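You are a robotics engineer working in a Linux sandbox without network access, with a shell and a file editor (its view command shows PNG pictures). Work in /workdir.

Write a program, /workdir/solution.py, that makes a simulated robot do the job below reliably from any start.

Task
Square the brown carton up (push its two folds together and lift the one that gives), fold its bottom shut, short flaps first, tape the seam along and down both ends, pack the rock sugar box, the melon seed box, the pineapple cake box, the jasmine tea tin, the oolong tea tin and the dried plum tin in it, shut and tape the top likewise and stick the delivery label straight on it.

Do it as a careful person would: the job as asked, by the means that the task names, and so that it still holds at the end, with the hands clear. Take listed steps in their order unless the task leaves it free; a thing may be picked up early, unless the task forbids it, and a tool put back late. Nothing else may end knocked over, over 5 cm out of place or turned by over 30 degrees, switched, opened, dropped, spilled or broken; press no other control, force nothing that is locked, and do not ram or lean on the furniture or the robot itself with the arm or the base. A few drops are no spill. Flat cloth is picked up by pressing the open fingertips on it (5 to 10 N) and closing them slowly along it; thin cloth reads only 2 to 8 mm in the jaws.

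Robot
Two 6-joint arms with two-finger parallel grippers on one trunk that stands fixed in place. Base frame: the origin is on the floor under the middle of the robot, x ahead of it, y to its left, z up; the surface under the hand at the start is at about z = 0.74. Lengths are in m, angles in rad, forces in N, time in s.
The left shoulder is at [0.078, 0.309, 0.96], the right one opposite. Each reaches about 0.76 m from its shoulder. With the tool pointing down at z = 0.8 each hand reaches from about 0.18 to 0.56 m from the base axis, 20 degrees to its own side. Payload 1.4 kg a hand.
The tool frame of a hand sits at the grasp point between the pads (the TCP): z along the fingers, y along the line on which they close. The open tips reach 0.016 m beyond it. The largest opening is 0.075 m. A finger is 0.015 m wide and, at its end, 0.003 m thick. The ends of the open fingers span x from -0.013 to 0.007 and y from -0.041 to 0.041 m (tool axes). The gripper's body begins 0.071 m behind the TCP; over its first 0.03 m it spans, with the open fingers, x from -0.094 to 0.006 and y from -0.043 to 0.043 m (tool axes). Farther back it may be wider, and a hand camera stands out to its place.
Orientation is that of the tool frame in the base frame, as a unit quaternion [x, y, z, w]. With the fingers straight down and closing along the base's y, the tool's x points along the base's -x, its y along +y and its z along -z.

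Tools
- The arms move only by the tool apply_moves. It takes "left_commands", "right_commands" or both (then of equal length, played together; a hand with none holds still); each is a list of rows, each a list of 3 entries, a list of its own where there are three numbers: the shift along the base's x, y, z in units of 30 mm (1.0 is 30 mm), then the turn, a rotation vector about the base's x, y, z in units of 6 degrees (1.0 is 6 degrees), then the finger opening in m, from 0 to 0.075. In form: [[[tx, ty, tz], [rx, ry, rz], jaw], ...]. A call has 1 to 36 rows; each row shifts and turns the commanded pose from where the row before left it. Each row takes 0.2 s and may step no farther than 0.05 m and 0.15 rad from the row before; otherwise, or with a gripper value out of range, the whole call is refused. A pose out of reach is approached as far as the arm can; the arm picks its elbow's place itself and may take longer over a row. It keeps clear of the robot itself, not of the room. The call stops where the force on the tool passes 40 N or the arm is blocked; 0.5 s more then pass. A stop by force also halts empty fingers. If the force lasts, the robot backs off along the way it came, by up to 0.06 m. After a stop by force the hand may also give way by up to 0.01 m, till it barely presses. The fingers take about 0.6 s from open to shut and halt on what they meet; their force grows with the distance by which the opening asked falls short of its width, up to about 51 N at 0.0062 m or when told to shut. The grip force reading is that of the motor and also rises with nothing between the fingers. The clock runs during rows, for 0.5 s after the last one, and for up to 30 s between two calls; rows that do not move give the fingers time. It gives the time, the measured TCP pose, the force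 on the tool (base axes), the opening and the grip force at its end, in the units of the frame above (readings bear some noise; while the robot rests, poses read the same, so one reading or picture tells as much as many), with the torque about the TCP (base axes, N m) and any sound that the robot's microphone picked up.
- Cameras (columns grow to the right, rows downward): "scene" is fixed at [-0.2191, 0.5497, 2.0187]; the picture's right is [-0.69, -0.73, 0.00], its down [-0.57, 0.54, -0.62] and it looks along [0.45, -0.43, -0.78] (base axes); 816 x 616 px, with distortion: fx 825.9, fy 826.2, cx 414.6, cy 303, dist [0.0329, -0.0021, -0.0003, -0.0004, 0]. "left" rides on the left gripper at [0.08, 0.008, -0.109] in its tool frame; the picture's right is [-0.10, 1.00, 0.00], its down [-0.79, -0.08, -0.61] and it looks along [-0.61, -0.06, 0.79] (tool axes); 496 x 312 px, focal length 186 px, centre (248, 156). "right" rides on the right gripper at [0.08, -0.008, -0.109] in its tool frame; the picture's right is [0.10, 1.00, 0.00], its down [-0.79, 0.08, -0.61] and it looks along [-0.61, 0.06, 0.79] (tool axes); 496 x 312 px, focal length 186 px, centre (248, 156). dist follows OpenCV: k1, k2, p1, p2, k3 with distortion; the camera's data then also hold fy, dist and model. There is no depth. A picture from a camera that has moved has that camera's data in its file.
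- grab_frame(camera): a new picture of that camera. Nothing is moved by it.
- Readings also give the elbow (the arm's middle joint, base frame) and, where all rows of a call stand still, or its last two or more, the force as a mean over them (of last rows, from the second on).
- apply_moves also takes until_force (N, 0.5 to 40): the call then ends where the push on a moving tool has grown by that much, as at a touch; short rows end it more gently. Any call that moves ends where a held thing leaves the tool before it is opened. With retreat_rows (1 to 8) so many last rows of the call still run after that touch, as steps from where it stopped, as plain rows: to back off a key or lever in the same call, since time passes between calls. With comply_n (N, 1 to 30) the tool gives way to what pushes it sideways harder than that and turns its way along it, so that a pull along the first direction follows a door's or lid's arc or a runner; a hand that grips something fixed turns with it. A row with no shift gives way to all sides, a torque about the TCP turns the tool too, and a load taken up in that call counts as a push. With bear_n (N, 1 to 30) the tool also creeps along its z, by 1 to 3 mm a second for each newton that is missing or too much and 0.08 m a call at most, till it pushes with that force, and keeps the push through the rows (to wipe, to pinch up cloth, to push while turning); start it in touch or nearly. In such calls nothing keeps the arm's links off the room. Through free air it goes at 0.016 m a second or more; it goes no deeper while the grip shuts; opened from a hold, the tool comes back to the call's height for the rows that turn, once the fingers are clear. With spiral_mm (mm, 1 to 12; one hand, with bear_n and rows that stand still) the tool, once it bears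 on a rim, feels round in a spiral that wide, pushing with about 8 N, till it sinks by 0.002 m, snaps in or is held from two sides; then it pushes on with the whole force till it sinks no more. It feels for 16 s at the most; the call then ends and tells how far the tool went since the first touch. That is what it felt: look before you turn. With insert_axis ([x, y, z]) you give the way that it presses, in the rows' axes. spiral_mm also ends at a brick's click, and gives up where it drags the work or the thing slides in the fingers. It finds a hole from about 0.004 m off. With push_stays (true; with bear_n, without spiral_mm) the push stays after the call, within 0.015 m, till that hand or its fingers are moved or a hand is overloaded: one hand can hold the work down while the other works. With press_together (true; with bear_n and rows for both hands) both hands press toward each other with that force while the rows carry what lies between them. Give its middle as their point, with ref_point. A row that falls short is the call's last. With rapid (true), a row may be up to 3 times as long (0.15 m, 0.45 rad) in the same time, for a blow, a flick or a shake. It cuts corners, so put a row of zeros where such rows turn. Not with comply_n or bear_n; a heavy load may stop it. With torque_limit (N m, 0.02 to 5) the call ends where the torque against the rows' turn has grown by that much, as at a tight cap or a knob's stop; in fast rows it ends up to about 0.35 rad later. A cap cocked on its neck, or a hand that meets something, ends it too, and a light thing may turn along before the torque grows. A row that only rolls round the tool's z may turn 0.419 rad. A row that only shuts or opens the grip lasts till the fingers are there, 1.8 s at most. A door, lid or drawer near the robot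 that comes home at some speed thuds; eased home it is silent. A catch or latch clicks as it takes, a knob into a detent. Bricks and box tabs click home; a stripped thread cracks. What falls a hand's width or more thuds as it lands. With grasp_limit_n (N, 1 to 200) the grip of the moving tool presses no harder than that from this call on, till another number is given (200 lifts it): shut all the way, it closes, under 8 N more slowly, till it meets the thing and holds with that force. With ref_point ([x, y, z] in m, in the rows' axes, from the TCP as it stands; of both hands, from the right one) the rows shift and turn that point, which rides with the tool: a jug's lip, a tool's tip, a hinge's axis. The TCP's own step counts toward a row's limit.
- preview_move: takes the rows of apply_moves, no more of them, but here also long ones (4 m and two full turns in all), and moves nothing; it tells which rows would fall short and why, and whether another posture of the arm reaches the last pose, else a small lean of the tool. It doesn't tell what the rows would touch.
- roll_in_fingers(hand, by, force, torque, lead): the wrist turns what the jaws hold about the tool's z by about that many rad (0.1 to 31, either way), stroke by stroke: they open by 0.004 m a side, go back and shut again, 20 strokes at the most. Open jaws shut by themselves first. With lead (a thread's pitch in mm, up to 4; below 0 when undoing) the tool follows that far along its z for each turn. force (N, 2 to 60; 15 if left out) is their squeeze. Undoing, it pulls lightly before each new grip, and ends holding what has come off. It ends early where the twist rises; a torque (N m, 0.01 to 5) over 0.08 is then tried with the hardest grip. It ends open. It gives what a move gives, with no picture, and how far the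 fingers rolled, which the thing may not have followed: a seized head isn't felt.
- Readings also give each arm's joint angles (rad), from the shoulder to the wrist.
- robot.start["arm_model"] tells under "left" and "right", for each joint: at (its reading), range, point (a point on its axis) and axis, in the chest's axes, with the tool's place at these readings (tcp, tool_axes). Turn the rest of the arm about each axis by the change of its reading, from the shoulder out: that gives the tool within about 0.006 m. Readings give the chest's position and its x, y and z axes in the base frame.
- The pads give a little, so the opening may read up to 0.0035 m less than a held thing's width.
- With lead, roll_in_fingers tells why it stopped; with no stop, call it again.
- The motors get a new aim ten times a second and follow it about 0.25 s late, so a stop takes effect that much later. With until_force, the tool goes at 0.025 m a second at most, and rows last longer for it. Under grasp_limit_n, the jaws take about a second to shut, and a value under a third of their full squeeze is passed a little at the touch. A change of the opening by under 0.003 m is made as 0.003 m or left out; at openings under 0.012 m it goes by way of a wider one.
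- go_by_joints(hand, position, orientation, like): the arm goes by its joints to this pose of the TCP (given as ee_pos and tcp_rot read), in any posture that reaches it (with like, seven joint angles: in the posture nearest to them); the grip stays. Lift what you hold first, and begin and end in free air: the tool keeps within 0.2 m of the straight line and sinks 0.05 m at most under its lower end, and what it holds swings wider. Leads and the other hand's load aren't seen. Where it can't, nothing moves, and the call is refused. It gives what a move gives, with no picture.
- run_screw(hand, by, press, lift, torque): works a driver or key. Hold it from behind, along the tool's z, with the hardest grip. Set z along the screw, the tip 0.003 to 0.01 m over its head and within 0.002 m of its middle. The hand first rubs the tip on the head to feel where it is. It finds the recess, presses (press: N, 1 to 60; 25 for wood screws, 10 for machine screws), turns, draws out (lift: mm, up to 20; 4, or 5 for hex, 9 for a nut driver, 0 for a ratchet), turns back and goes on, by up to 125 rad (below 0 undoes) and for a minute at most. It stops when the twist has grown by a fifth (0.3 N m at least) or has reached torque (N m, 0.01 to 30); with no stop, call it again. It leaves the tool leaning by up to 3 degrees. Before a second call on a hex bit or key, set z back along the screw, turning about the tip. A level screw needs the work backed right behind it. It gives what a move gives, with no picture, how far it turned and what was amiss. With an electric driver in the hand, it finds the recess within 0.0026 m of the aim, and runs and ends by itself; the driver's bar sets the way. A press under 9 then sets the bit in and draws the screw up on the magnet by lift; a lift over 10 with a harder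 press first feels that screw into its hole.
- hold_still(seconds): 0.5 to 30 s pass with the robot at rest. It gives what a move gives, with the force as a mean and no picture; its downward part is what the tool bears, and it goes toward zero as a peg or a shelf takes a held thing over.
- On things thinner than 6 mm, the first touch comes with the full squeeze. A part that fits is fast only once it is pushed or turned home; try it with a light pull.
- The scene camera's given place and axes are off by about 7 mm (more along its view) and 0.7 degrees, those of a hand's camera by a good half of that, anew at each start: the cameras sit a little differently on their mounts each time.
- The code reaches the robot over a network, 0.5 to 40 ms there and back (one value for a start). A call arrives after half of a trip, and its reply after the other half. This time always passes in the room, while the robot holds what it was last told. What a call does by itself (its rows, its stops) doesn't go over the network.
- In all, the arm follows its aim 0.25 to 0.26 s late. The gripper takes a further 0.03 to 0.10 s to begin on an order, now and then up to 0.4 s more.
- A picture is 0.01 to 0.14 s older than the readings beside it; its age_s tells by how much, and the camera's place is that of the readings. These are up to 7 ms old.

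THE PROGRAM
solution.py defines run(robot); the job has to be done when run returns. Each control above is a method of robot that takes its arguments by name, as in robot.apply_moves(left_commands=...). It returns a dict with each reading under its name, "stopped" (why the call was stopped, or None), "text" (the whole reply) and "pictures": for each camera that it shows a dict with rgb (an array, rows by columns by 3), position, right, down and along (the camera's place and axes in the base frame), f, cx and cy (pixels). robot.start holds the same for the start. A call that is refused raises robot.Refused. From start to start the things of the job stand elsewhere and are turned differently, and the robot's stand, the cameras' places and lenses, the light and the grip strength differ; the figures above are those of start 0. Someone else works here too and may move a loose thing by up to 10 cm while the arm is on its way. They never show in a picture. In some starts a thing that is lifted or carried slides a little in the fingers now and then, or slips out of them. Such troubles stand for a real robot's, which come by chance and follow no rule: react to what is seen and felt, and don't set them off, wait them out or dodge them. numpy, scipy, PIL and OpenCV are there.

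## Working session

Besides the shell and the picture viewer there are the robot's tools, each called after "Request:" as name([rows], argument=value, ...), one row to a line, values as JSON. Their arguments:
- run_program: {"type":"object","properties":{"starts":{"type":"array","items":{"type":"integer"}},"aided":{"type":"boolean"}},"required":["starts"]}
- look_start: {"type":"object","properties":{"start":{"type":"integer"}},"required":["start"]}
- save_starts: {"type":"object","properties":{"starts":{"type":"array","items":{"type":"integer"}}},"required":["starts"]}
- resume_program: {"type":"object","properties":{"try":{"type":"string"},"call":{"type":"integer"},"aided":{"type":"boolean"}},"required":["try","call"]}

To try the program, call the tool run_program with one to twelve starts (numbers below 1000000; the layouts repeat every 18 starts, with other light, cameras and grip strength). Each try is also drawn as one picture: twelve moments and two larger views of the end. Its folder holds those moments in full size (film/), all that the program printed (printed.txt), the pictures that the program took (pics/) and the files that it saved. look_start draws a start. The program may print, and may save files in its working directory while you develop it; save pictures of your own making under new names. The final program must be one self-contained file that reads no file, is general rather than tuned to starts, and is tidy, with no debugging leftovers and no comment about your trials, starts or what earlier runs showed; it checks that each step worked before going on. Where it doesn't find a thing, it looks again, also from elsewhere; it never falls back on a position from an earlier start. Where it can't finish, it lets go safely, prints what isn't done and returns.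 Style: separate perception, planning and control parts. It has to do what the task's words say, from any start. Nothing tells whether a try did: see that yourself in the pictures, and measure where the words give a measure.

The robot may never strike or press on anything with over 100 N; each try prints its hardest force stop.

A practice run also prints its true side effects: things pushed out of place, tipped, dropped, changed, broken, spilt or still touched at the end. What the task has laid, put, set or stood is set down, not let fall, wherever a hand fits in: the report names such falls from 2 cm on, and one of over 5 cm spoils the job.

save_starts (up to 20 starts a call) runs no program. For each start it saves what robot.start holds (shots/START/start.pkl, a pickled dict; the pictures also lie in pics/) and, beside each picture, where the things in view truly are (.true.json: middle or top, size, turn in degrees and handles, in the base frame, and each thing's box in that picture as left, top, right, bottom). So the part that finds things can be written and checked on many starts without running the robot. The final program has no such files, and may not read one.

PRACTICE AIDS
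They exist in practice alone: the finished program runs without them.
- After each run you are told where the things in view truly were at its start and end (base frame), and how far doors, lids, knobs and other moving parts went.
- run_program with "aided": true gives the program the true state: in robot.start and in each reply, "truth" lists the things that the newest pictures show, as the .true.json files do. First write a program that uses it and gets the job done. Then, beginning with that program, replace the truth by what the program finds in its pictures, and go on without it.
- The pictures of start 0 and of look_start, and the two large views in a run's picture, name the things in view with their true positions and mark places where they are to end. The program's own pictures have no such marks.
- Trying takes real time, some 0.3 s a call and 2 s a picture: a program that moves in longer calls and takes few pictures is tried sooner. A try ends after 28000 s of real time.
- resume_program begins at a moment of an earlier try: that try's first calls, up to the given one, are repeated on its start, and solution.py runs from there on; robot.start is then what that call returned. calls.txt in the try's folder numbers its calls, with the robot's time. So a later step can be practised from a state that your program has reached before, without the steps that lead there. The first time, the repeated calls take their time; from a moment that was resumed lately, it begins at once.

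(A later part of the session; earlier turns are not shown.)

```bash
cd /workdir; cat dev/lib.py
```

```text
import numpy as np, time, cv2
from scipy.spatial.transform import Rotation as Rot
np.set_printoptions(precision=4,suppress=True,linewidth=160)
TABLE=0.74
X,Y,Z=np.eye(3)
rad=np.radians
def V(*a): return np.array(a,float)
def unit(v): v=np.asarray(v,float); return v/np.linalg.norm(v)
def rot(axis,ang): return Rot.from_rotvec(unit(axis)*ang).as_matrix()
def rotvec(R): return Rot.from_matrix(R).as_rotvec()
def frame(z,y):
    z=unit(z); y=unit(y-z*np.dot(y,z)); return np.column_stack([np.cross(y,z),y,z])
def aim(az,pitch,roll=0):
    """tool frame: fingers toward azimuth az, pitch below horizontal, rolled (degrees)"""
    az,pitch=rad(az),rad(pitch)
    z=V(np.cos(az)*np.cos(pitch),np.sin(az)*np.cos(pitch),-np.sin(pitch))
    return frame(z,V(-np.sin(az),np.cos(az),0))@rot(Z,rad(roll))
LO=V(-2.583,-1.536,0.035,-1.536,0.035,-2.059); HI=V(3.019,2.059,3.054,1.536,3.107,2.059)
SIDE={'left':1,'right':-1}
R0=np.array([[0,0,1],[0,1,0],[-1,0,0.]])
def fk(hand,q,links=False):
    s=SIDE[hand]; b=V(0.06,0.3*s,0.96)
    A=rot(Z,-s*q[0]); sh=b+A@V(0.02,0,0)
    A=A@rot(Y,q[1]); el=sh+A@V(0,0,0.264)
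    A=A@rot(Y,q[2]-np.pi/2); j4=el+A@V(0.245,0,0.06)
    A=A@rot(Y,q[3]); w=j4+A@V(0.074,0,0)
    A=A@rot(Z,s*(q[4]-np.pi/2))@rot(X,-s*q[5])
    R=A@R0; p=w+R@V(0.044,0,0.1664)
    return (p,R,np.array([sh,el,j4,w])) if links else (p,R)
L1,L2=0.264,np.hypot(0.245,0.06); BEND=np.arctan2(0.245,0.06)
def ik(hand,p,R):
    """joint angles and margin (rad; negative if not reachable)"""
    s=SIDE[hand]; w=p-R@V(0.044,0,0.1664)-V(0.06,0.3*s,0.96)
    az=np.arctan2(w[1],w[0]); A=rot(Z,az); z=A.T@R[:,2]
    yaw=np.arcsin(np.clip(z[1],-1,1)); best=None
    pitch=np.arctan2(-z[2],z[0])
    if pitch<-np.pi/2: pitch+=2*np.pi
    r=np.hypot(w[0],w[1])-0.02-0.074*np.cos(pitch); h=w[2]+0.074*np.sin(pitch)
    d=np.hypot(r,h); c=(d*d-L1*L1-L2*L2)/(2*L1*L2)
    e=np.arccos(np.clip(c,-1,1))
    q2=np.arctan2(r,h)-np.arctan2(L2*np.sin(e),L1+L2*np.cos(e))
    q3=e-BEND+np.pi/2
    q4=pitch-q2-(q3-np.pi/2)
    B=(A@rot(Y,pitch)@rot(Z,yaw)).T@R@R0.T
    q=V(-s*az,q2,q3,q4,np.pi/2+s*yaw,-s*np.arctan2(B[2,1],B[1,1]))
    m=min((q-LO).min(),(HI-q).min(),(L1+L2-d)*10)
    return q,m
def q6(r,h): return np.delete(np.array(r[h+'_joint angles']),2)

class Bot:
    def __init__(s,robot,cmd=None):
        s.robot=robot; s.r=robot.start; s.cmd={}; s.jaw={}; s.truth={}
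        for h in SIDE: s.cmd[h]=s.pose(h); s.jaw[h]=s.r[h+'_width']
        s.note(s.r)
    def note(s,r):
        for t in r.get('truth',[]): s.truth[t['name']]=t
    def pose(s,h): return np.array(s.r[h+'_ee_pos']),Rot.from_quat(s.r[h+'_tcp_rot']).as_matrix()
    def force(s,h): return np.array(s.r.get(h+'_mean force',s.r[h+'_ft_force']))
    def call(s,**k):
        s.r=s.robot.apply_moves(**k); s.note(s.r)
        extra=[l for l in s.r['text'].split('\n') if not l.startswith(('left_','right_','chest','clock')) and 'joints allow' not in l and 'stops so far' not in l and l!=s.r['stopped']]
        if extra or s.r['stopped']: print('   !',s.r['clock'],s.r['stopped'],extra)
        return s.r
    def rows(s,h,path):
        p,R=s.cmd[h]; out=[]
        for (p2,R2,j) in path:
            out.append([((p2-p)/0.03).tolist(),(np.degrees(rotvec(R2@R.T))/6).tolist(),float(np.clip(j,0,0.075))]); p,R=p2,R2
        return out
    def play(s,left=None,right=None,**k):
        paths={h:p for h,p in (('left',left),('right',right)) if p}
        n=max(len(p) for p in paths.values())
        for h in paths: paths[h]=paths[h]+[paths[h][-1]]*(n-len(paths[h]))
        for i in range(0,n,36):
            r=s.call(**{h+'_commands':s.rows(h,p[i:i+36]) for h,p in paths.items()},**k)
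            short='out of reach' in r['text']
            for h,p in paths.items():
                e=p[i:i+36][-1]; s.cmd[h]=e[:2]; s.jaw[h]=e[2]
                if r['stopped'] or short: s.cmd[h]=s.pose(h)
            if r['stopped'] or short: return False
        return True
    def line(s,h,p=None,R=None,jaw=None,step=0.03,turn=0.12,start=None,n=None):
        p0,Ra=(start or s.cmd[h])[:2]; p=p0 if p is None else np.asarray(p,float); R=Ra if R is None else R
        jaw=(start[2] if start and len(start)>2 else s.jaw[h]) if jaw is None else jaw
        w=rotvec(R@Ra.T); n=n or max(1,int(np.ceil(max(np.linalg.norm(p-p0)/step,np.linalg.norm(w)/turn))))
        return [(p0+(p-p0)*t,Rot.from_rotvec(w*t).as_matrix()@Ra,jaw) for t in np.arange(1,n+1)/n]
    def jline(s,h,p,R,jaw=None,start=None,step=0.04,turn=0.13):
        p0,Ra=(start or s.cmd[h])[:2]; jaw=s.jaw[h] if jaw is None else jaw
        qa,_=ik(h,p0,Ra); qb,m=ik(h,np.asarray(p,float),R)
        if m<0: raise ValueError(f'unreachable {h} {p} {qb} {m}')
        for n in range(1,200):
            P=[fk(h,qa+(qb-qa)*t) for t in np.arange(n+1)/n]
            if all(np.linalg.norm(a[0]-b[0])<step and np.linalg.norm(rotvec(a[1]@b[1].T))<turn for a,b in zip(P,P[1:])): break
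        return [(a,b,jaw) for a,b in P[1:]]
    def go(s,h,p=None,R=None,jaw=None,step=0.03,turn=0.12,n=None,**k): return s.play(**{h:s.line(h,p,R,jaw,step,turn,n=n)},**k)
    def jgo(s,h,p,R,jaw=None): return s.play(**{h:s.jline(h,p,R,jaw)})
    def grab(s,c):
        r=s.robot.grab_frame(camera=c); s.note(r); s.last=r; return r['pictures'][c]
    def show(s,h,tag=''):
        p,R=s.pose(h); print(f"{tag} t={s.r['clock']} {h[0]} p={p} err={(p-s.cmd[h][0])*1000} rerr={np.degrees(rotvec(R@s.cmd[h][1].T)).round(1)} F={s.force(h)} T={s.r[h+'_ft_torque']} w={s.r[h+'_width']} g={s.r[h+'_gripper_force']}")

CAM={'left':V(0.08,0.008,-0.109),'right':V(0.08,-0.008,-0.109)}
def view_pose(target,az,pitch,dist,off=20,roll=0):
    """tool pose with the camera at dist from target, which lies off degrees from the tool z"""
    R=aim(az,pitch,roll); d=R@V(-np.sin(rad(off)),0,np.cos(rad(off)))
    return np.asarray(target)-d*dist-R@V(0.08,0,-0.109),R
def save(name,pic,flip=False):
    im=pic['rgb'][:,:,::-1]
    cv2.imwrite(name+'.png',im[::-1,::-1] if flip else im)
def project(pic,P):
    d=np.atleast_2d(P)-pic['position']; z=d@pic['along']; x=d@pic['right']/z; y=d@pic['down']/z
    if 'dist' in pic:
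        k1,k2,p1,p2,k3=pic['dist']; r=x*x+y*y; g=1+r*(k1+r*(k2+r*k3))
        x,y=x*g+2*p1*x*y+p2*(r+2*x*x),y*g+p1*(r+2*y*y)+2*p2*x*y
    return np.stack([pic['cx']+pic['f']*x,pic['cy']+pic.get('fy',pic['f'])*y],-1)
def rays(pic,uv):
    uv=np.atleast_2d(np.asarray(uv,float)); K=np.array([[pic['f'],0,pic['cx']],[0,pic.get('fy',pic['f']),pic['cy']],[0,0,1]])
    n=cv2.undistortPoints(uv[:,None],K,np.array(pic.get('dist',np.zeros(5)),float))[:,0]
    return n[:,:1]*pic['right']+n[:,1:]*pic['down']+pic['along']
def on_plane(pic,uv,z):
    d=rays(pic,uv); return pic['position']+d*((z-pic['position'][2])/d[:,2:])
def loadpic(f):
    import json
    f=f[:-4] if f.endswith('.png') else f
    p={k:(np.array(v) if isinstance(v,list) else v) for k,v in json.load(open(f+'.json')).items()}
    p['rgb']=cv2.imread(f+'.png')[:,:,::-1].copy(); return p
def ortho(pic,o,ex,ey,w,h,res):
    """view of the plane through o (picture middle); ex to the right, ey down"""
    a,b=np.meshgrid((np.arange(w)-w/2)*res,(np.arange(h)-h/2)*res)
    uv=project(pic,(o+a[...,None]*ex+b[...,None]*ey).reshape(-1,3)).reshape(h,w,2).astype(np.float32)
    return cv2.remap(pic['rgb'],uv[...,0],uv[...,1],cv2.INTER_CUBIC)
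import pickle,os
class Counted:
    def __init__(s,robot,n=0): s._r=robot; s.n=n; s.start=robot.start
    def __getattr__(s,k):
        f=getattr(s._r,k)
        if k=='Refused': return f
        def g(**a):
            s.n+=1; return f(**a)
        return g
def checkpoint(b,name):
    rb=b.robot; b.robot=None; b.last=None
    pickle.dump((rb.n,b),open(name+'.pkl','wb')); b.robot=rb; print('CHECKPOINT',name,'call',rb.n,'t',b.r['clock'])
def restore(robot,path):
    n,b=pickle.load(open('/workdir/runs/'+path+'.pkl','rb')); b.robot=Counted(robot,n); return b
def settle(b,h,p,R,n=3,tol=0.003):
    for i in range(n):
        pm,Rm=b.pose(h)
        if np.linalg.norm(pm-p)<tol and np.linalg.norm(rotvec(R@Rm.T))<0.02: break
        b.go(h,b.cmd[h][0]+p-pm,R@Rm.T@b.cmd[h][1])
KQ=V(80,80,80,10,10,10)
def jac(h,q):
    p,R=fk(h,q); J=np.zeros((6,6))
    for i in range(6):
        d=np.zeros(6); d[i]=1e-5; p2,R2=fk(h,q+d); J[:3,i]=(p2-p)/1e-5; J[3:,i]=rotvec(R2@R.T)/1e-5
    return J
def press(h,p,R,F=V(0,0,0),at=None,T=V(0,0,0)):
    """command that holds the tool at p,R while it pushes with F at the point at"""
    q,m=ik(h,p,R); T=T+(np.cross(at-p,F) if at is not None else 0)
    qc=q+jac(h,q).T@np.r_[F,T]/KQ
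    if m<0 or (qc<LO).any() or (qc>HI).any(): raise ValueError(f'press limit {h} {p} {qc.round(2)} {m:.2f}')
    return fk(h,np.clip(qc,LO+0.01,HI-0.01))
TIP=V(-0.003,0,0.016)
def tip(h,t,R,F=V(0,0,0),jaw=0): return (*press(h,t-R@TIP,R,F,t),jaw)
def dense(b,h,keys,step=0.02,turn=0.1,n=None):
    out=[]; cur=(*b.cmd[h],b.jaw[h])
    for k in keys: out+=b.line(h,k[0],k[1],k[2],step,turn,start=cur,n=n); cur=k
    return out
def cart(b):
    t=b.truth; s=''
    for k,v in t.items():
        if k.startswith('brown carton ') and 'now' in v: s+=' '+''.join(w[0] for w in k.split()[2:]).upper()+('k' if 'back' in k else '')+f"={v['now']:.0f}"
    c=t['brown carton']; print('   carton',c['centre'],c['yaw'],c['tilt'],s)

def lean(d,a,out=0,y=None):
    """fingers down, leaning by a degrees toward the level direction d, by out toward +x; closing along d (or y)"""
    n=np.cross(Z,d); n=n*np.sign(n[0])
    z=unit(-Z+np.tan(rad(a))*d+np.tan(rad(out))*n); y=d if y is None else y
    R=frame(z,y)
    return R if R[0,0]<0 else frame(z,-y)
def tipof(b,h): p,R=b.pose(h); return p+R@TIP
def azim(v): return np.degrees(np.arctan2(v[1],v[0]))
def hd(a): return V(np.cos(rad(a)),np.sin(rad(a)),0)
def state(b,names='FBF BBF LBF RBF LW'):
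    t=b.truth; s=''
    for k,v in t.items():
        if k.startswith('brown carton ') and 'now' in v:
            n=''.join(w[0] for w in k.split()[2:]).upper()
            if n in names.split(): s+=f" {n}={v['now']:.0f}"
    c=t['brown carton']; return f"{c['centre']} {c['yaw']} {c['tilt']}{s}"
```

```bash
cd /workdir; cat solution.py; ls runs; for r in 016 020 024 025 027; do echo "#### $r"; cat runs/${r}_start0/solution.py; done
```

```text
import sys; sys.path.insert(0,'/workdir/dev')
from lib import *
def run(robot):
    b=restore(robot,'027_start0/b'); T=b.truth
    b.play(**{h:b.line(h,*b.pose(h),n=5) for h in SIDE})
    c=T['brown carton']; e=hd(c['yaw']); f=np.cross(Z,e); M=V(*c['centre']); M[2]=0.917
    pr,Rr=b.pose('right'); h='left'
    def key2(u,z,Ft,be):
        R=aim(azim(e)-15,45); tg=-np.cos(rad(be))*f-np.sin(rad(be))*Z
        return tip(h,M+(0.152-u)*f+z*Z,R,Ft*tg)
    b.play(left=dense(b,h,[key2(-0.02,0.03,0,0),key2(-0.02,0.068,0,0)]))
    for u,z,Ft,be in ((0,0.066,2,0),(0.018,0.064,7,15),(0.035,0.055,6,30),(0.05,0.035,5,60),(0.058,0.003,5,90),(0.058,0,8,90)):
        b.play(left=dense(b,h,[key2(u,z,Ft,be)],n=4),right=dense(b,'right',[(*press('right',pr,Rr,Ft*np.cos(rad(be))*f*0.7-10*Z),0)],n=4))
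        print(be,b.force('left'),b.force('right'),state(b))
    b.robot.hold_still(seconds=8)
    b.play(left=dense(b,h,[key2(0.058,0.01,0,90),key2(0.04,0.08,0,90)],n=4),right=b.line('right',pr+0.07*Z-0.03*f,Rr,n=8)); print(state(b))
    b.play(right=b.jline('right',V(0.3,-0.42,1.0),aim(0,70),0.075))
    b.grab('scene'); b.grab('right'); b.go('left',n=1); checkpoint(b,'a')
    c=T['brown carton']; e=hd(c['yaw']); f=np.cross(Z,e); M=V(*c['centre']); M[2]=0.917
    S=M+0.076*f-0.03*e; R=aim(azim(e),55)
    b.play(left=dense(b,h,[tip(h,S+0.08*Z,R,jaw=0.06),tip(h,S+0.04*Z,R,jaw=0.06),tip(h,S+0.02*Z,R,-5*Z,jaw=0.05),tip(h,S,R,-12*Z,jaw=0.04)],n=4)); b.go(h,n=2)
    print(b.force(h),state(b)); print([v for k,v in T.items() if 'gun' in k])
    b.grab('scene'); b.grab('left'); b.go('left',n=1); b.v=(M,e,f); checkpoint(b,'b')
002_start0
003_start3
004_start3
005_start3
006_start3
007_start3
008_start3
009_start3
010_start15
011_start15
012_start0
013_start0
014_start0
015_start0
016_start0
017_start0
018_start0
019_start0
020_start0
021_start0
022_start0
023_start0
024_start0
025_start0
026_start0
027_start0
028_start0
#### 016
import sys; sys.path.insert(0,'/workdir/dev')
from lib import *
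def run(robot):
    b=Bot(Counted(robot))
    c=b.truth['brown carton']; yaw=c['yaw']
    e=V(np.cos(rad(yaw)),np.sin(rad(yaw)),0); A=V(*c['centre'])-0.11*e; A[2]=TABLE; B=A+0.22*e; C=A+0.37*e
    RL=lean(e,32,10); J=0; RR=lean(-e,0,20)
    b.play(left=b.jline('left',A-0.012*e+0.15*Z,lean(e,35,25),J),right=b.jline('right',C+0.03*e+0.15*Z,lean(-e,0,15),J))
    b.play(left=b.line('left',A-0.022*e+0.07*Z,RL),right=b.line('right',C+0.025*e+0.05*Z,RR))
    b.play(left=dense(b,'left',[tip('left',A-0.012*e,RL,-3*Z,J)],step=0.01),right=dense(b,'right',[tip('right',C+0.02*e,RR,-2*Z,J)],step=0.01)); tl=tipof(b,'left'); tr=tipof(b,'right'); print(tl-A,tr-C)
    b.play(right=dense(b,'right',[tip('right',C+0.02*e+(tr[2]-TABLE+0.004)*Z,RR,0*Z,J)],n=2))
    b.play(right=dense(b,'right',[tip('right',C+(tr[2]-TABLE+0.004)*Z,RR,-3*e,J)],n=3))
    c=b.truth['brown carton']; yaw=c['yaw']
    e=V(np.cos(rad(yaw)),np.sin(rad(yaw)),0); A=V(*c['centre'])-0.11*e; A[2]=TABLE; B=A+0.22*e
    off=tipof(b,'right')-(B+0.15*e); print('off',off)
    for th,Fr in ((0,15),(2,27),(6,28),(10,27),(15,25),(20,22),(30,15),(40,12),(50,10),(60,10),(70,10),(80,10),(90,10),(100,8),(110,6),(120,5),(130,4),(140,3)):
        r=np.cos(rad(th))*e+np.sin(rad(th))*Z; tg=np.cos(rad(th))*Z-np.sin(rad(th))*e
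        C=B+0.15*r; F=-Fr*r+min(2.7,th*0.2)*tg
        R=lean(e,np.interp(th,[20,90],[0,25]),np.interp(th,[0,90],[20,25]))
        t=C+R@RR.T@(off-0.012*Z)
        Fl=max(0,-F@e)
        if th==0: t=C+off
        elif th<10: t=C+off-0.012*Z*th/10
        if th<=90: L=dense(b,'left',[tip('left',tl,RL,-(3+Fl/3)*Z+Fl*e*0.7,J)],n=5)
        elif th==100: L=b.line('left',tl-0.12*e+0.16*Z,lean(e,45,20),n=5)
        else: L=None
        if th==100: b.play(left=L); L=None
        ok=b.play(left=L,right=dense(b,'right',[tip('right',t,R,F,J)],n=5))
        c=b.truth['brown carton']
        print(th,b.force('left'),b.force('right'),((tipof(b,'right')-t)*1000).round(),c['centre'],c['yaw'],c['tilt'],b.truth['brown carton left wall']['now'])
        if th in (20,90,140): b.grab('scene'); b.grab('right')
        if th in (120,): b.v=(A,e); b.go('left',n=1); checkpoint(b,'a')
        if not ok: break
    p,R=b.pose('right')
    b.go('right',p,R,n=4)
    b.go('right',p+0.05*Z+0.04*e,n=6);cart(b)
    b.go('right',p+0.11*Z+0.15*e,lean(e,0,40),n=8);cart(b)
    b.grab('scene'); b.go('left',n=5); cart(b); checkpoint(b,'b')
#### 020
import sys; sys.path.insert(0,'/workdir/dev')
from lib import *
def run(robot):
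    b=restore(robot,'018_start0/b')
    c=b.truth['brown carton']; yaw=c['yaw']
    e=V(np.cos(rad(yaw)),np.sin(rad(yaw)),0); f=np.cross(Z,e); M=V(*c['centre']); M[2]=TABLE+0.078
    G=V(*b.truth['brown carton back wall']['centre'])-0.107*f-0.02*e
    g=45; z=np.cos(rad(g))*f+np.sin(rad(g))*e; R0=frame(z,Z); R=rot(-e,rad(22))@R0
    b.play(right=b.jline('right',V(0.35,-0.42,1.0),aim(0,70)),left=b.line('left',b.cmd['left'][0]+V(0,0.06,0.03)))
    P0=G-0.05*R[:,2]-0.012*Z
    b.play(left=b.jline('left',P0-0.06*e+0.04*Z-0.01*f,R,0.06)); b.go('left',P0); b.show('left'); b.grab('left')
    b.go('left',G); b.go('left',jaw=0,n=4); b.show('left'); cart(b); b.grab('left')
    off=G-M
    for k in np.linspace(0,1,5)[1:]:
        Q=rot(-e,rad(90*k)); c=M-0.02*f*k; c[2]=TABLE+0.078*np.cos(k*np.pi/2)+0.127*np.sin(k*np.pi/2)+0.012
        b.go('left',c+Q@off,Q@R0,step=0.02); b.show('left'); cart(b)
    b.grab('scene')
    b.go('left',b.cmd['left'][0]-0.02*Z,n=4); b.show('left'); cart(b)
    b.go('left',jaw=0.04,n=4); cart(b)
    p,R=b.cmd['left']; b.go('left',p+0.05*Z-0.07*e); b.grab('scene'); b.go('left',n=1); cart(b)
    checkpoint(b,'b')
#### 024
import sys; sys.path.insert(0,'/workdir/dev')
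from lib import *
def run(robot):
    b=restore(robot,'020_start0/b'); T=b.truth
    c=T['brown carton']; e=hd(c['yaw']); f=np.cross(Z,e); M=V(*c['centre'])
    G=M-0.06*e; G[2]=0.967
    R=frame(np.cos(rad(40))*-Z+np.sin(rad(40))*e,f)
    b.play(left=b.jline('left',G+0.06*Z-0.03*e,R,0.05)); b.go('left',G); b.go('left',jaw=0,n=4)
    b.go('left',*press('left',G,R,-3*Z),n=3); print(state(b)); b.go('left',n=1); checkpoint(b,'a')
    c=T['brown carton']; e=hd(c['yaw']); f=np.cross(Z,e); M=V(*c['centre'])
    h='right'; B=M+0.11*e; B[2]=0.913; n=-e
    def key(be,Ft,a,d,r0=0.06):
        r=np.cos(rad(be))*Z+np.sin(rad(be))*n; tg=np.cos(rad(be))*n-np.sin(rad(be))*Z
        return tip(h,B+d*f+r0*r-0.005*tg,lean(n,a,np.interp(be,[40,90],[20,5])),Ft*tg)
    b.play(**{h:b.jline(h,*key(-30,0,30,0.025,0.09))})
    for be,Ft,a,d in ((-20,0,30,.025),(0,1,30,.025),(10,3,30,.025),(20,4,30,.025),(30,5,30,.025),(45,5,25,.025),(60,5,20,.035),(75,5,10,.05),(90,5,5,.05),(110,5,0,.05),(130,5,0,.05),(110,0,0,.05),(90,0,0,.05),(60,0,0,.05),(30,0,0,.05)):
        b.play(**{h:dense(b,h,[key(be,Ft,a,d)],n=4)}); b.go(h,n=2)
        t=tipof(b,h)-B; F=b.force(h)
        print(be,F,'r',(t@n*1000).round(),(t[2]*1000).round(),(t@f*1000).round(),'M',round(-F@n*t[2]+F[2]*(t@n),2),state(b))
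        if be in (45,130): b.grab('scene'); b.grab(h)
    b.go(h,b.cmd[h][0]+0.03*Z-0.1*n,lean(-n,0,45))
    b.grab('scene'); b.go('left',n=1); print(state(b))
    checkpoint(b,'b')
#### 025
import sys; sys.path.insert(0,'/workdir/dev')
from lib import *
def run(robot):
    b=restore(robot,'024_start0/b'); T=b.truth
    c=T['brown carton']; e=hd(c['yaw']); f=np.cross(Z,e); M=V(*c['centre'])
    b.go('left',*b.pose('left'),n=2); b.go('left',jaw=0.04,n=3); b.go('left',b.cmd['left'][0]+0.05*Z-0.05*e)
    h='left'; B=M-0.11*e; B[2]=0.913; n=e
    def key(be,Ft,a,d,r0=0.06):
        r=np.cos(rad(be))*Z+np.sin(rad(be))*n; tg=np.cos(rad(be))*n-np.sin(rad(be))*Z
        return tip(h,B+d*f+r0*r-0.005*tg,lean(n,a,np.interp(be,[40,90],[20,5])),Ft*tg)
    b.play(**{h:b.jline(h,*key(-30,0,30,0.04,0.1))})
    G=M+0.06*e; G[2]=0.967
    R=max((frame(np.cos(rad(40))*-Z-np.sin(rad(40))*e,s*f) for s in (1,-1)),key=lambda R:ik('right',G,R)[1]); print(ik('right',G,R))
    b.play(right=b.jline('right',G+0.06*Z+0.03*e,R,0.05)); b.go('right',G); b.go('right',jaw=0,n=4)
    b.go('right',*press('right',G,R,-3*Z),n=3); print(state(b))
    for be,Ft,a,d in ((-20,0,30,.04),(0,1,30,.04),(20,4,30,.04),(45,4,25,.04),(75,3,10,.04),(110,3,0,.04),(130,3,0,.04),(90,0,0,.04),(30,0,0,.04)):
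        b.play(**{h:dense(b,h,[key(be,Ft,a,d)],n=5)})
        print(be,b.force(h),state(b))
    b.go(h,b.cmd[h][0]+0.08*Z-0.03*n,lean(n,10,45))
    b.grab('scene'); b.go('left',n=1); checkpoint(b,'a')
    c=T['brown carton']; e=hd(c['yaw']); f=np.cross(Z,e); M=V(*c['centre'])
    B=M+0.152*f-0.03*e; B[2]=0.917; n=-f
    def key2(be,Ft,Fr=0):
        r=np.cos(rad(be))*Z+np.sin(rad(be))*n; tg=np.cos(rad(be))*n-np.sin(rad(be))*Z
        R=aim(azim(f)-35,np.interp(be,[0,90],[55,70]))
        t=B+0.055*r-tg*np.interp(be,[0,45],[0.022,0.004])
        return tip(h,t,R,Ft*tg-Fr*r)
    k=key2(-10,0); b.play(left=b.jline(h,k[0]+0.05*Z,k[1])); 
    for be,Ft in ((-10,0),(0,1),(10,4),(20,7),(30,7),(45,6),(60,5),(75,5),(90,5),(95,8)):
        b.play(**{h:dense(b,h,[key2(be,Ft)],n=4)}); b.go(h,n=2)
        print(be,b.force(h),state(b))
    b.grab('scene'); b.go('left',n=1); checkpoint(b,'b')
#### 027
import sys; sys.path.insert(0,'/workdir/dev')
from lib import *
def run(robot):
    b=restore(robot,'026_start0/b'); T=b.truth
    b.play(**{h:b.line(h,*b.pose(h),n=5) for h in SIDE})
    c=T['brown carton']; e=hd(c['yaw']); f=np.cross(Z,e); M=V(*c['centre'])
    b.play(left=b.line('left',b.cmd['left'][0]+0.03*f+0.05*Z-0.05*e,n=4),right=b.line('right',jaw=0.04,n=4))
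    b.go('right',b.cmd['right'][0]+0.06*Z+0.05*e)
    h='right'; B=M+0.11*e; B[2]=0.913; n=-e
    def key(be,Ft,a,d,r0=0.06):
        r=np.cos(rad(be))*Z+np.sin(rad(be))*n; tg=np.cos(rad(be))*n-np.sin(rad(be))*Z
        return tip(h,B+d*f+r0*r-0.005*tg,lean(n,a,np.interp(be,[40,90],[20,5])),Ft*tg)
    k=key(30,0,0,0.05); b.play(right=b.jline(h,k[0]+0.05*Z,k[1],0)); b.play(**{h:dense(b,h,[k])})
    for top,hold in ((125,10),(125,30),(135,6)):
        b.play(**{h:dense(b,h,[key(90,1,0,0.05),key(top,3 if top<135 else 6,0,0.05)],n=4)}); b.go(h,n=2); s=state(b,'RBF')
        b.robot.hold_still(seconds=hold)
        b.play(**{h:dense(b,h,[key(100,0,0,0.05),key(40,0,0,0.05)],n=2)}); b.go(h,n=3); print(hold,s,state(b,'RBF')[-8:])
    b.go(h,b.cmd[h][0]+0.08*Z-0.03*n,lean(n,10,45))
    b.go('left',n=1); checkpoint(b,'a')
    c=T['brown carton']; e=hd(c['yaw']); f=np.cross(Z,e); M=V(*c['centre']); M[2]=0.917
    def key2(h,be,Ft,r0=0.056):
        B,n=(M+0.152*f,-f) if h=='left' else (M,f)
        r=np.cos(rad(be))*Z+np.sin(rad(be))*n; tg=np.cos(rad(be))*n-np.sin(rad(be))*Z
        R=aim(azim(e)-15,np.interp(be,[0,90],[35,45])) if h=='left' else aim(azim(f)+40,45)
        return tip(h,B+r0*r-tg*0.006,R,Ft*tg)
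    K={h:key2(h,-30,0) for h in SIDE}
    b.play(**{h:b.jline(h,k[0]+0.07*Z,k[1]) for h,k in K.items()}); b.play(**{h:dense(b,h,[k]) for h,k in K.items()})
    for be,Ft in ((0,1),(8,4),(18,8),(30,8),(45,6),(60,5),(75,5),(90,5),(92,8)):
        b.play(**{h:dense(b,h,[key2(h,be,Ft)],n=4) for h in SIDE}); b.go(h,n=2)
        print(be,b.force('left'),b.force('right'),state(b))
    b.grab('scene'); b.grab('left'); b.go('left',n=1); b.v=(M,e,f); checkpoint(b,'b')
```

View /workdir/start0/pics/000_scene.png

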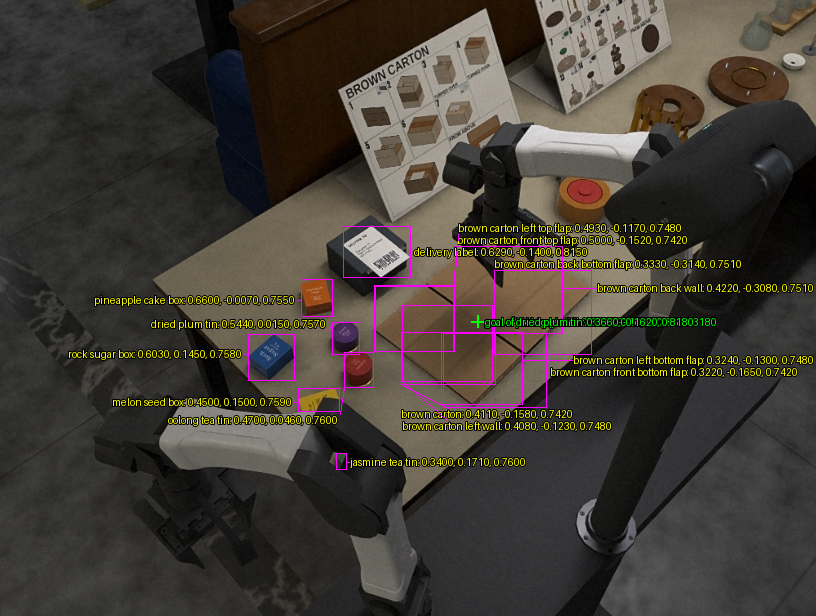

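```bash
cd /workdir; ls runs/027_start0/pics runs/028_start0/pics | head -40; cat runs/009_start3/solution.py; cat dev/mont.py; python3 - <<'E'
import json
t=json.load(open('/workdir/shots/0/pics/000_scene.true.json'))
for x in (t if isinstance(t,list) else t.get('things',t)): print(x)
E
```

```text
runs/027_start0/pics:
277_scene.json
277_scene.png
278_left.json
278_left.png

runs/028_start0/pics:
293_scene.json
293_scene.png
294_right.json
294_right.png
298_scene.json
298_scene.png
299_left.json
299_left.png
import sys; sys.path.insert(0,'/workdir/dev')
from lib import *
def run(robot):
    b=Bot(Counted(robot)); c=b.truth['brown carton']; yaw=c['yaw']
    e=V(np.cos(rad(yaw)),np.sin(rad(yaw)),0); A=V(*c['centre'])-0.11*e; A[2]=TABLE; B=A+0.22*e; C=A+0.37*e
    RL=aim(yaw,50); RR=aim(yaw+180,75); J=0.05
    b.play(left=b.jline('left',A-0.03*e+0.1*Z,RL,J),right=b.jline('right',C+0.03*e+0.1*Z,RR,J))
    b.play(left=dense(b,'left',[tip('left',A-0.025*e,RL,-1*Z,J)]),right=dense(b,'right',[tip('right',C+0.025*e,RR,-1*Z,J)]))
    b.show('left'); b.show('right')
    F=8
    b.play(left=dense(b,'left',[tip('left',A-0.008*e,RL,-1*Z+F*e,J)],n=8),right=dense(b,'right',[tip('right',C+0.008*e,RR,-1*Z-F*e,J)],n=8))
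    b.show('left'); b.show('right'); b.grab('scene'); b.grab('left'); b.grab('right'); cart(b)
    b.go('left',n=1); checkpoint(b,'a')
    for th in (8,16,30,45,60,75,90):
        Cp=B+0.15*(np.cos(rad(th))*e+np.sin(rad(th))*Z); d=unit(A-Cp); R=aim(yaw+180,75+th/6)
        b.play(left=dense(b,'left',[tip('left',A-0.008*e,RL,-1*Z+F*e*abs(d@e),J)],n=4),right=dense(b,'right',[tip('right',Cp+0.008*e-0.012*Z,R,F*d,J)],n=4))
        b.show('right',th); b.grab('scene'); cart(b)
import sys,cv2,numpy as np,glob
def mont(files,out,cols=3,scale=1.0,crop=None,gain=1.0):
    ims=[]
    for f in files:
        im=cv2.imread(f)
        if ('left' in f.split('/')[-1] or 'right' in f.split('/')[-1]) and im.shape[0]==312: im=im[::-1,::-1]
        elif crop: im=im[crop[1]:crop[3],crop[0]:crop[2]]
        im=cv2.resize(im,None,fx=scale,fy=scale,interpolation=cv2.INTER_CUBIC if scale>1 else cv2.INTER_AREA)
        im=(255*(im/255.)**(1/gain)).astype(np.uint8).copy()
        cv2.putText(im,f.split('/')[-1][:-4],(3,14),0,0.5,(0,255,255),1); ims.append(im)
    H=max(i.shape[0] for i in ims); W=max(i.shape[1] for i in ims); cols=min(cols,len(ims))
    M=np.zeros((H*((len(ims)+cols-1)//cols),W*cols,3),np.uint8)
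    for k,i in enumerate(ims): M[k//cols*H:k//cols*H+i.shape[0],k%cols*W:k%cols*W+i.shape[1]]=i
    cv2.imwrite(out,M)
if __name__=='__main__':
    import argparse
    a=argparse.ArgumentParser(); a.add_argument('files',nargs='+'); a.add_argument('-c',type=int,default=3); a.add_argument('-s',type=float,default=1); a.add_argument('-g',type=float,default=1.3); a.add_argument('-k',default=None); a.add_argument('-o',default='/workdir/v/a.png')
    a=a.parse_args(); mont(a.files,a.o,a.c,a.s,[int(x) for x in a.k.split(',')] if a.k else None,a.g)
{'name': 'brown carton', 'centre': [0.411, -0.158, 0.742], 'size': [0.22, 0.101, 0.004], 'yaw': -86.0, 'tilt': 0, 'foot_top_z': [0.74, 0.743], 'box': [401, 332, 495, 384]}
{'name': 'rock sugar box', 'centre': [0.603, 0.145, 0.758], 'size': [0.048, 0.066, 0.036], 'yaw': 8.0, 'tilt': 0, 'foot_top_z': [0.74, 0.776], 'box': [248, 334, 294, 380]}
{'name': 'brown carton inside', 'top': [0.366, -0.162, 0.818], 'size': [0.208, 0.138], 'yaw': -86.0}
{'name': 'melon seed box', 'centre': [0.45, 0.15, 0.759], 'size': [0.05, 0.068, 0.038], 'yaw': 157.0, 'tilt': 0, 'foot_top_z': [0.74, 0.778], 'box': [298, 388, 339, 411]}
{'name': 'pineapple cake box', 'centre': [0.66, -0.007, 0.755], 'size': [0.05, 0.062, 0.03], 'yaw': -118.0, 'tilt': 0, 'foot_top_z': [0.74, 0.77], 'box': [301, 279, 332, 316]}
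{'name': 'jasmine tea tin', 'centre': [0.34, 0.171, 0.76], 'size': [0.052, 0.052, 0.04], 'yaw': -101.0, 'tilt': 0, 'foot_top_z': [0.74, 0.78], 'box': [336, 453, 346, 469]}
{'name': 'oolong tea tin', 'centre': [0.47, 0.046, 0.76], 'size': [0.052, 0.052, 0.04], 'yaw': 104.0, 'tilt': 0, 'foot_top_z': [0.74, 0.78], 'box': [344, 352, 373, 387]}
{'name': 'dried plum tin', 'centre': [0.544, 0.015, 0.757], 'size': [0.05, 0.05, 0.034], 'yaw': -81.0, 'tilt': 0, 'foot_top_z': [0.74, 0.774], 'box': [332, 322, 359, 354]}
{'name': 'delivery label', 'centre': [0.629, -0.14, 0.815], 'size': [0.076, 0.114, 0.0], 'yaw': -90.0, 'tilt': 0, 'foot_top_z': [0.814, 0.816], 'box': [343, 226, 410, 277]}
{'name': 'brown carton front bottom flap', 'centre': [0.322, -0.165, 0.742], 'handles': [[0.29, -0.132, 0.742]], 'moves': 'turns', 'axis': [-0.07, 1.0, 0.0], 'pivot': [0.36, -0.162, 0.742], 'now': 0.0, 'shut_open': [90.0, 0.0], 'box': [443, 333, 546, 407]}
{'name': 'brown carton left bottom flap', 'centre': [0.324, -0.13, 0.748], 'handles': [[0.296, -0.156, 0.749]], 'moves': 'turns', 'axis': [0.07, -1.0, 0.03], 'pivot': [0.362, -0.127, 0.748], 'now': 0.0, 'shut_open': [90.0, 0.0], 'box': [441, 332, 522, 404]}
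{'name': 'brown carton back bottom flap', 'centre': [0.333, -0.314, 0.751], 'handles': [[0.306, -0.352, 0.751]], 'moves': 'turns', 'axis': [0.07, -1.0, 0.0], 'pivot': [0.371, -0.312, 0.751], 'now': 0.0, 'shut_open': [90.0, 0.0], 'box': [494, 270, 591, 354]}
{'name': 'brown carton left wall', 'centre': [0.408, -0.123, 0.748], 'moves': 'turns', 'axis': [-1.0, -0.07, 0.0], 'pivot': [0.414, -0.198, 0.749], 'now': 2.0, 'shut_open': [90.0, 0.0], 'box': [402, 305, 492, 381]}
{'name': 'brown carton back wall', 'centre': [0.422, -0.308, 0.751], 'moves': 'turns', 'axis': [-1.0, -0.07, 0.0], 'pivot': [0.43, -0.418, 0.749], 'now': 178.0, 'shut_open': [90.0, 0.0], 'box': [453, 246, 562, 333]}
{'name': 'brown carton front top flap', 'centre': [0.5, -0.152, 0.742], 'handles': [[0.529, -0.15, 0.742]], 'moves': 'turns', 'axis': [0.07, -1.0, 0.0], 'pivot': [0.461, -0.155, 0.742], 'now': 0.0, 'shut_open': [90.0, 0.0], 'box': [374, 285, 453, 351]}
{'name': 'brown carton left top flap', 'centre': [0.493, -0.117, 0.748], 'handles': [[0.523, -0.115, 0.748]], 'moves': 'turns', 'axis': [-0.07, 1.0, -0.03], 'pivot': [0.455, -0.12, 0.748], 'now': 0.0, 'shut_open': [90.0, 0.0], 'box': [375, 286, 454, 351]}
```

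```bash
cd /workdir; cat runs/008_start3/solution.py; python3 dev/mont.py runs/027_start0/pics/*.png runs/028_start0/pics/29[34]*.png -c 2 -k 250,150,746,462 -g 1.5; ls runs/00[678]_start3/pics
```

```text
import sys; sys.path.insert(0,'/workdir/dev')
from lib import *
def gun_R(t,phi):
    f=rad(phi); u=-(np.cos(f)*t+np.sin(f)*Z); w=np.cross(Z,t); return np.column_stack([u,np.cross(w,u),w])
def run(robot):
    b=restore(robot,'006_start3/a'); pg,Rg=b.pg,b.Rg; h='right'
    t=unit(V(-0.2,1,0))
    def at(r,phi,lean=0): G=rot(t,rad(lean))@gun_R(t,phi); return r+G@pg+V(0,0,0.04),G@Rg
    r0=V(0.47,-0.44,0.764)
    def st(r,phi,pic=False,lean=0,step=0.01,show=True):
        b.go(h,*at(r,phi,lean),step=step,turn=0.08)
        if show: b.go(h,n=2); b.show(h,f'{r[1:]} {phi}')
        if pic: b.grab('left'); print(b.truth['red tape gun']['tilt'],b.truth['brown carton']['centre'])
    for phi in (45,115,130):
        st(r0+0.05*Z,phi,step=0.03,show=False)
        st(r0-0.08*Z,phi,0,lean=14)
        st(r0-0.08*Z+0.07*t,phi,lean=14,pic=1)
        st(r0+0.07*t+0.05*Z,phi,1)
    b.grab('scene')
runs/006_start3/pics:
061_left.json
061_left.png
062_scene.json
062_scene.png
070_left.json
070_left.png
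071_scene.json
071_scene.png
081_left.json
081_left.png
082_scene.json
082_scene.png
089_left.json
089_left.png
090_scene.json
090_scene.png
093_left.json
093_left.png
094_scene.json
094_scene.png

runs/007_start3/pics:
092_left.json
092_left.png
101_left.json
101_left.png
102_scene.json
102_scene.png

runs/008_start3/pics:
094_left.json
094_left.png
098_left.json
098_left.png
105_left.json
105_left.png
109_left.json
109_left.png
116_left.json
116_left.png
120_left.json
120_left.png
121_scene.json
121_scene.png
```

View /workdir/v/a.png

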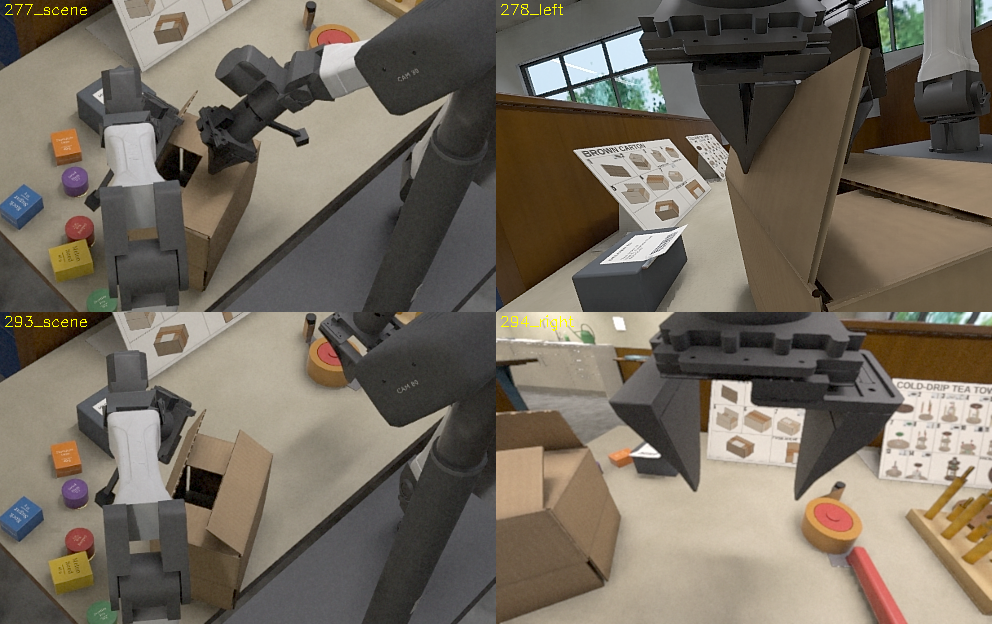

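```bash
cd /workdir; cat dev/lay.py; python3 dev/lay.py; ls -la v
```

```text
from lib import *
import json,glob
import cv2
ims=[]
for s in range(18):
    T={}
    for f in glob.glob(f'/workdir/shots/{s}/pics/*.true.json'):
        for t in json.load(open(f))['things']: T[t['name']]=t
    pic=loadpic(f'/workdir/shots/{s}/pics/000_scene')
    res=0.004; im=ortho(pic,V(0.5,-0.15,TABLE),-Y,-X,300,200,res)[:,:,::-1].copy()
    im=(255*(im/255.)**0.7).astype(np.uint8)
    def px(p): return (int(150-(p[1]+0.15)/res),int(100-(p[0]-0.5)/res))
    for k,t in T.items():
        if 'size' in t and 'centre' in t:
            e=hd(t['yaw']); f=np.cross(Z,e); c=V(*t['centre']); a,b=t['size'][0]/2,t['size'][1]/2
            if k=='brown carton': c=c+0.075*e; a,b=0.185,0.125
            cv2.polylines(im,[np.array([px(c+i*a*e+j*b*f) for i,j in ((1,1),(1,-1),(-1,-1),(-1,1))])],True,(0,255,255),1)
    for x in (0.2,0.4,0.6,0.8): cv2.line(im,px((x,0.45)),px((x,0.42)),(0,0,255))
    for y in (0.3,0,-0.3,-0.6): cv2.line(im,px((0.1,y)),px((0.13,y)),(0,0,255))
    c=T.get('brown carton',{'centre':[0,0],'yaw':0}); cv2.putText(im,f"{s} {c['centre'][0]:.2f},{c['centre'][1]:.2f} {c['yaw']:.0f}",(2,12),0,0.45,(255,255,255),1); ims.append(im)
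cv2.imwrite('/workdir/v/a.png',np.vstack([np.hstack(ims[i:i+6]) for i in (0,6,12)]))
total 12992
drwxr-xr-x 2 agent agent    4096 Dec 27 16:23 .
drwxr-xr-x 8 agent agent    4096 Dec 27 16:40 ..
-rw-r--r-- 1 agent agent 1839948 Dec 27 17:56 a.png
-rw-r--r-- 1 agent agent 3983155 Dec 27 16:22 m0.png
-rw-r--r-- 1 agent agent 3943468 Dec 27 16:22 m1.png
-rw-r--r-- 1 agent agent 3518937 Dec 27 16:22 m2.png
```

View /workdir/v/a.png

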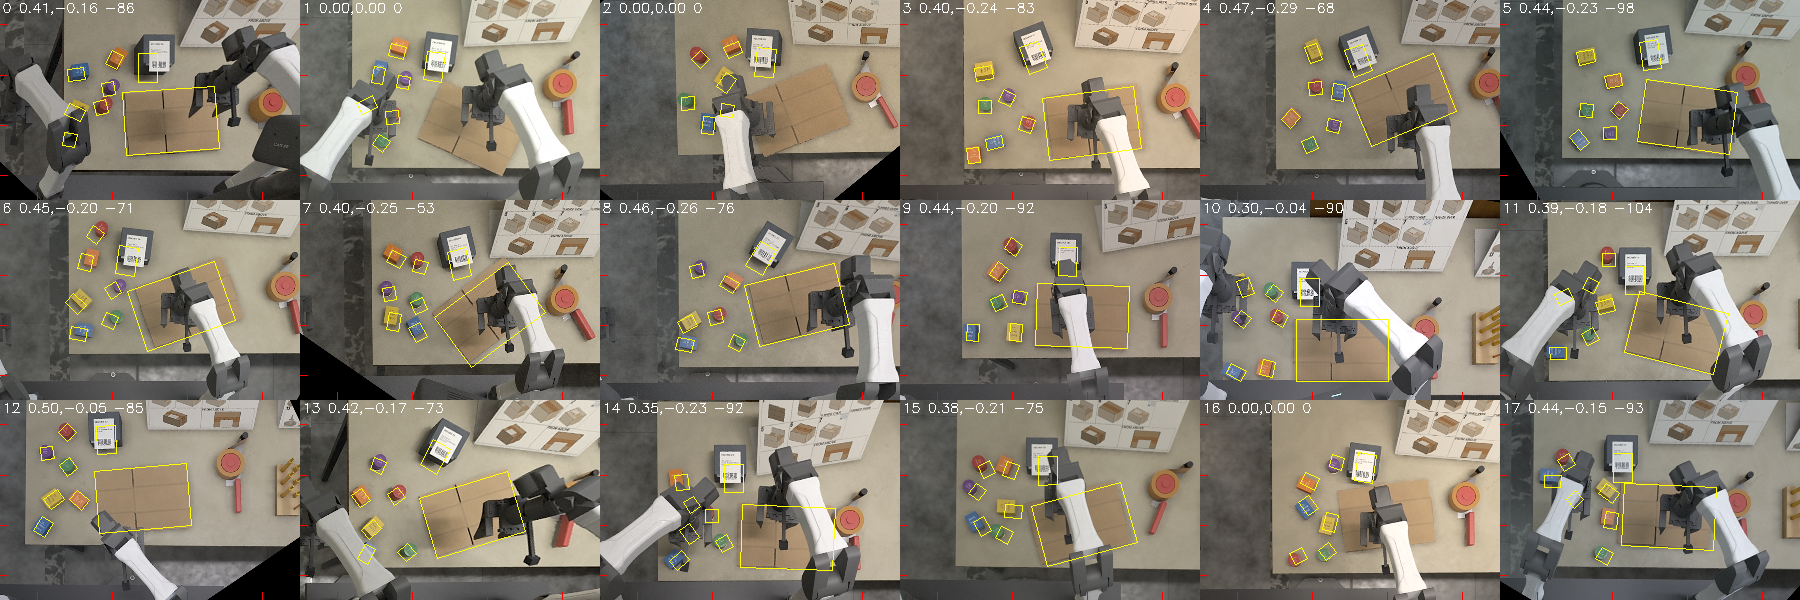

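```bash
cd /workdir; cat runs/027_start0/printed.txt | cut -c1-200; cat runs/028_start0/printed.txt | cut -c1-200; cat runs/006_start3/solution.py; python3 dev/mont.py runs/006_start3/pics/0{70,81}_left.png runs/008_start3/pics/{094,105}_left.png -c 2 -g 1.5 -s 1.3
```

```text
10 [0.29, -0.073, 0.866] -72.0 90 RBF=126 0 RBF=74
30 [0.29, -0.074, 0.866] -71.0 90 RBF=127 0 RBF=75
6 [0.291, -0.085, 0.866] -70.0 90 RBF=140 0 RBF=83
CHECKPOINT a call 208 t 342.5
0 [1.11 0.04 0.3 ] [-0.52 -0.06 -0.2 ] [0.292, -0.085, 0.866] -69.0 90 FBF=1 LBF=94 BBF=4 LW=88 RBF=83
8 [3.92 1.66 1.25] [-3.68 -1.39  0.07] [0.292, -0.085, 0.866] -69.0 90 FBF=8 LBF=94 BBF=8 LW=88 RBF=83
18 [7.07 3.39 2.98] [-6.73 -2.7   1.09] [0.291, -0.086, 0.866] -69.0 90 FBF=18 LBF=94 BBF=16 LW=89 RBF=84
30 [7.76 3.45 4.75] [-6.31 -1.86  2.75] [0.29, -0.087, 0.866] -69.0 90 FBF=30 LBF=94 BBF=17 LW=89 RBF=84
45 [6.21 2.63 4.6 ] [-5.5  -2.44  5.47] [0.289, -0.087, 0.866] -69.0 90 FBF=41 LBF=94 BBF=16 LW=89 RBF=85
60 [6.23 2.08 5.8 ] [-3.9  -1.51  6.53] [0.287, -0.087, 0.866] -69.0 90 FBF=62 LBF=94 BBF=18 LW=88 RBF=87
75 [5.25 2.58 6.16] [-3.53 -1.54  6.17] [0.285, -0.088, 0.866] -69.0 90 FBF=84 LBF=94 BBF=21 LW=88 RBF=89
90 [4.85 4.02 8.44] [-4.96 -4.1  12.46] [0.286, -0.088, 0.866] -68.0 90 FBF=90 LBF=94 BBF=23 LW=87 RBF=90
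92 [ 4.09  4.17 12.22] [-4.68 -4.21 15.94] [0.288, -0.087, 0.866] -68.0 90 FBF=90 LBF=94 BBF=24 LW=87 RBF=90
CHECKPOINT b call 231 t 366.3
0 [ 3.3 -0.2  1. ] [-1.5  0.4  7.9] [0.29, -0.086, 0.866] -68.0 90 FBF=90 LBF=94 BBF=11 LW=87 RBF=90
15 [4.4 2.9 1. ] [-4.  -3.  11.1] [0.289, -0.087, 0.866] -68.0 90 FBF=90 LBF=94 BBF=26 LW=87 RBF=90
30 [3.6 3.5 3.4] [-3.4 -0.8 11.1] [0.287, -0.087, 0.866] -68.0 90 FBF=90 LBF=94 BBF=31 LW=87 RBF=90
60 [2.4 2.7 5.6] [-2.4 -0.9  8.8] [0.287, -0.087, 0.866] -68.0 90 FBF=90 LBF=94 BBF=46 LW=87 RBF=90
90 [2.8 3.2 7.7] [-0.6 -1.6 10.8] [0.285, -0.088, 0.866] -68.0 90 FBF=90 LBF=94 BBF=47 LW=87 RBF=90
90 [3.4 3.1 9.3] [-2.1 -2.  12.4] [0.285, -0.088, 0.866] -68.0 90 FBF=90 LBF=94 BBF=41 LW=87 RBF=90
[0.259, -0.109, 0.866] -61.0 90 FBF=53 LBF=94 BBF=23 LW=87 RBF=88
CHECKPOINT a call 245 t 391.0
[ 2.3   1.24 14.95] [0.207, -0.151, 0.866] -65.0 90 FBF=52 LBF=94 BBF=69 LW=92 RBF=89
[{'name': 'red tape gun', 'centre': [0.433, -0.603, 0.769], 'size': [0.307, 0.125, 0.058], 'yaw': 5.0, 'tilt': 0, 'foot_top_z': [0.74, 0.798], 'handles': [[0.341, -0.628, 0.769]]}]
CHECKPOINT b call 250 t 396.3
import sys; sys.path.insert(0,'/workdir/dev')
from lib import *
def gun_R(t,phi):
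    f=rad(phi); u=-(np.cos(f)*t+np.sin(f)*Z); w=np.cross(Z,t); return np.column_stack([u,np.cross(w,u),w])
def run(robot):
    b=restore(robot,'005_start3/a'); pg,Rg=b.pg,b.Rg; h='right'
    t=unit(V(-0.2,1,0))
    def at(r,phi): G=gun_R(t,phi); return r+G@pg+V(0,0,0.04),G@Rg
    r0=V(0.47,-0.42,0.764)
    p,R=at(r0+0.05*Z,80)
    b.r=b.robot.go_by_joints(hand=h,position=p.tolist(),orientation=Rot.from_matrix(R).as_quat().tolist()); b.cmd[h]=(p,R); b.show(h)
    b.jgo('left',V(0.43,-0.17,0.80),aim(-75,48),jaw=0.075); b.go('left',V(0.43,-0.17,0.745),step=0.01); b.show('left')
    def st(r,phi,pic=False,step=0.01):
        b.go(h,*at(r,phi),step=step,turn=0.06); b.go(h,n=2); b.show(h,f'{r} {phi}')
        if pic: b.grab('left'); b.grab('scene'); print(b.truth['red tape gun']['centre'],b.truth['brown carton']['centre'])
    st(r0+0.02*Z,80,1); st(r0,80); st(r0-0.02*Z,80); st(r0-0.04*Z,80,1)
    for s in (0.02,0.05,0.08,0.12): st(r0-0.04*Z+s*t,80)
    b.grab('left'); b.grab('scene')
    b.go(h,n=1); checkpoint(b,'a')
    st(r0+0.12*t,80); st(r0+0.13*t+0.04*Z,80,1); st(r0+0.13*t+0.1*Z,80,1)
```

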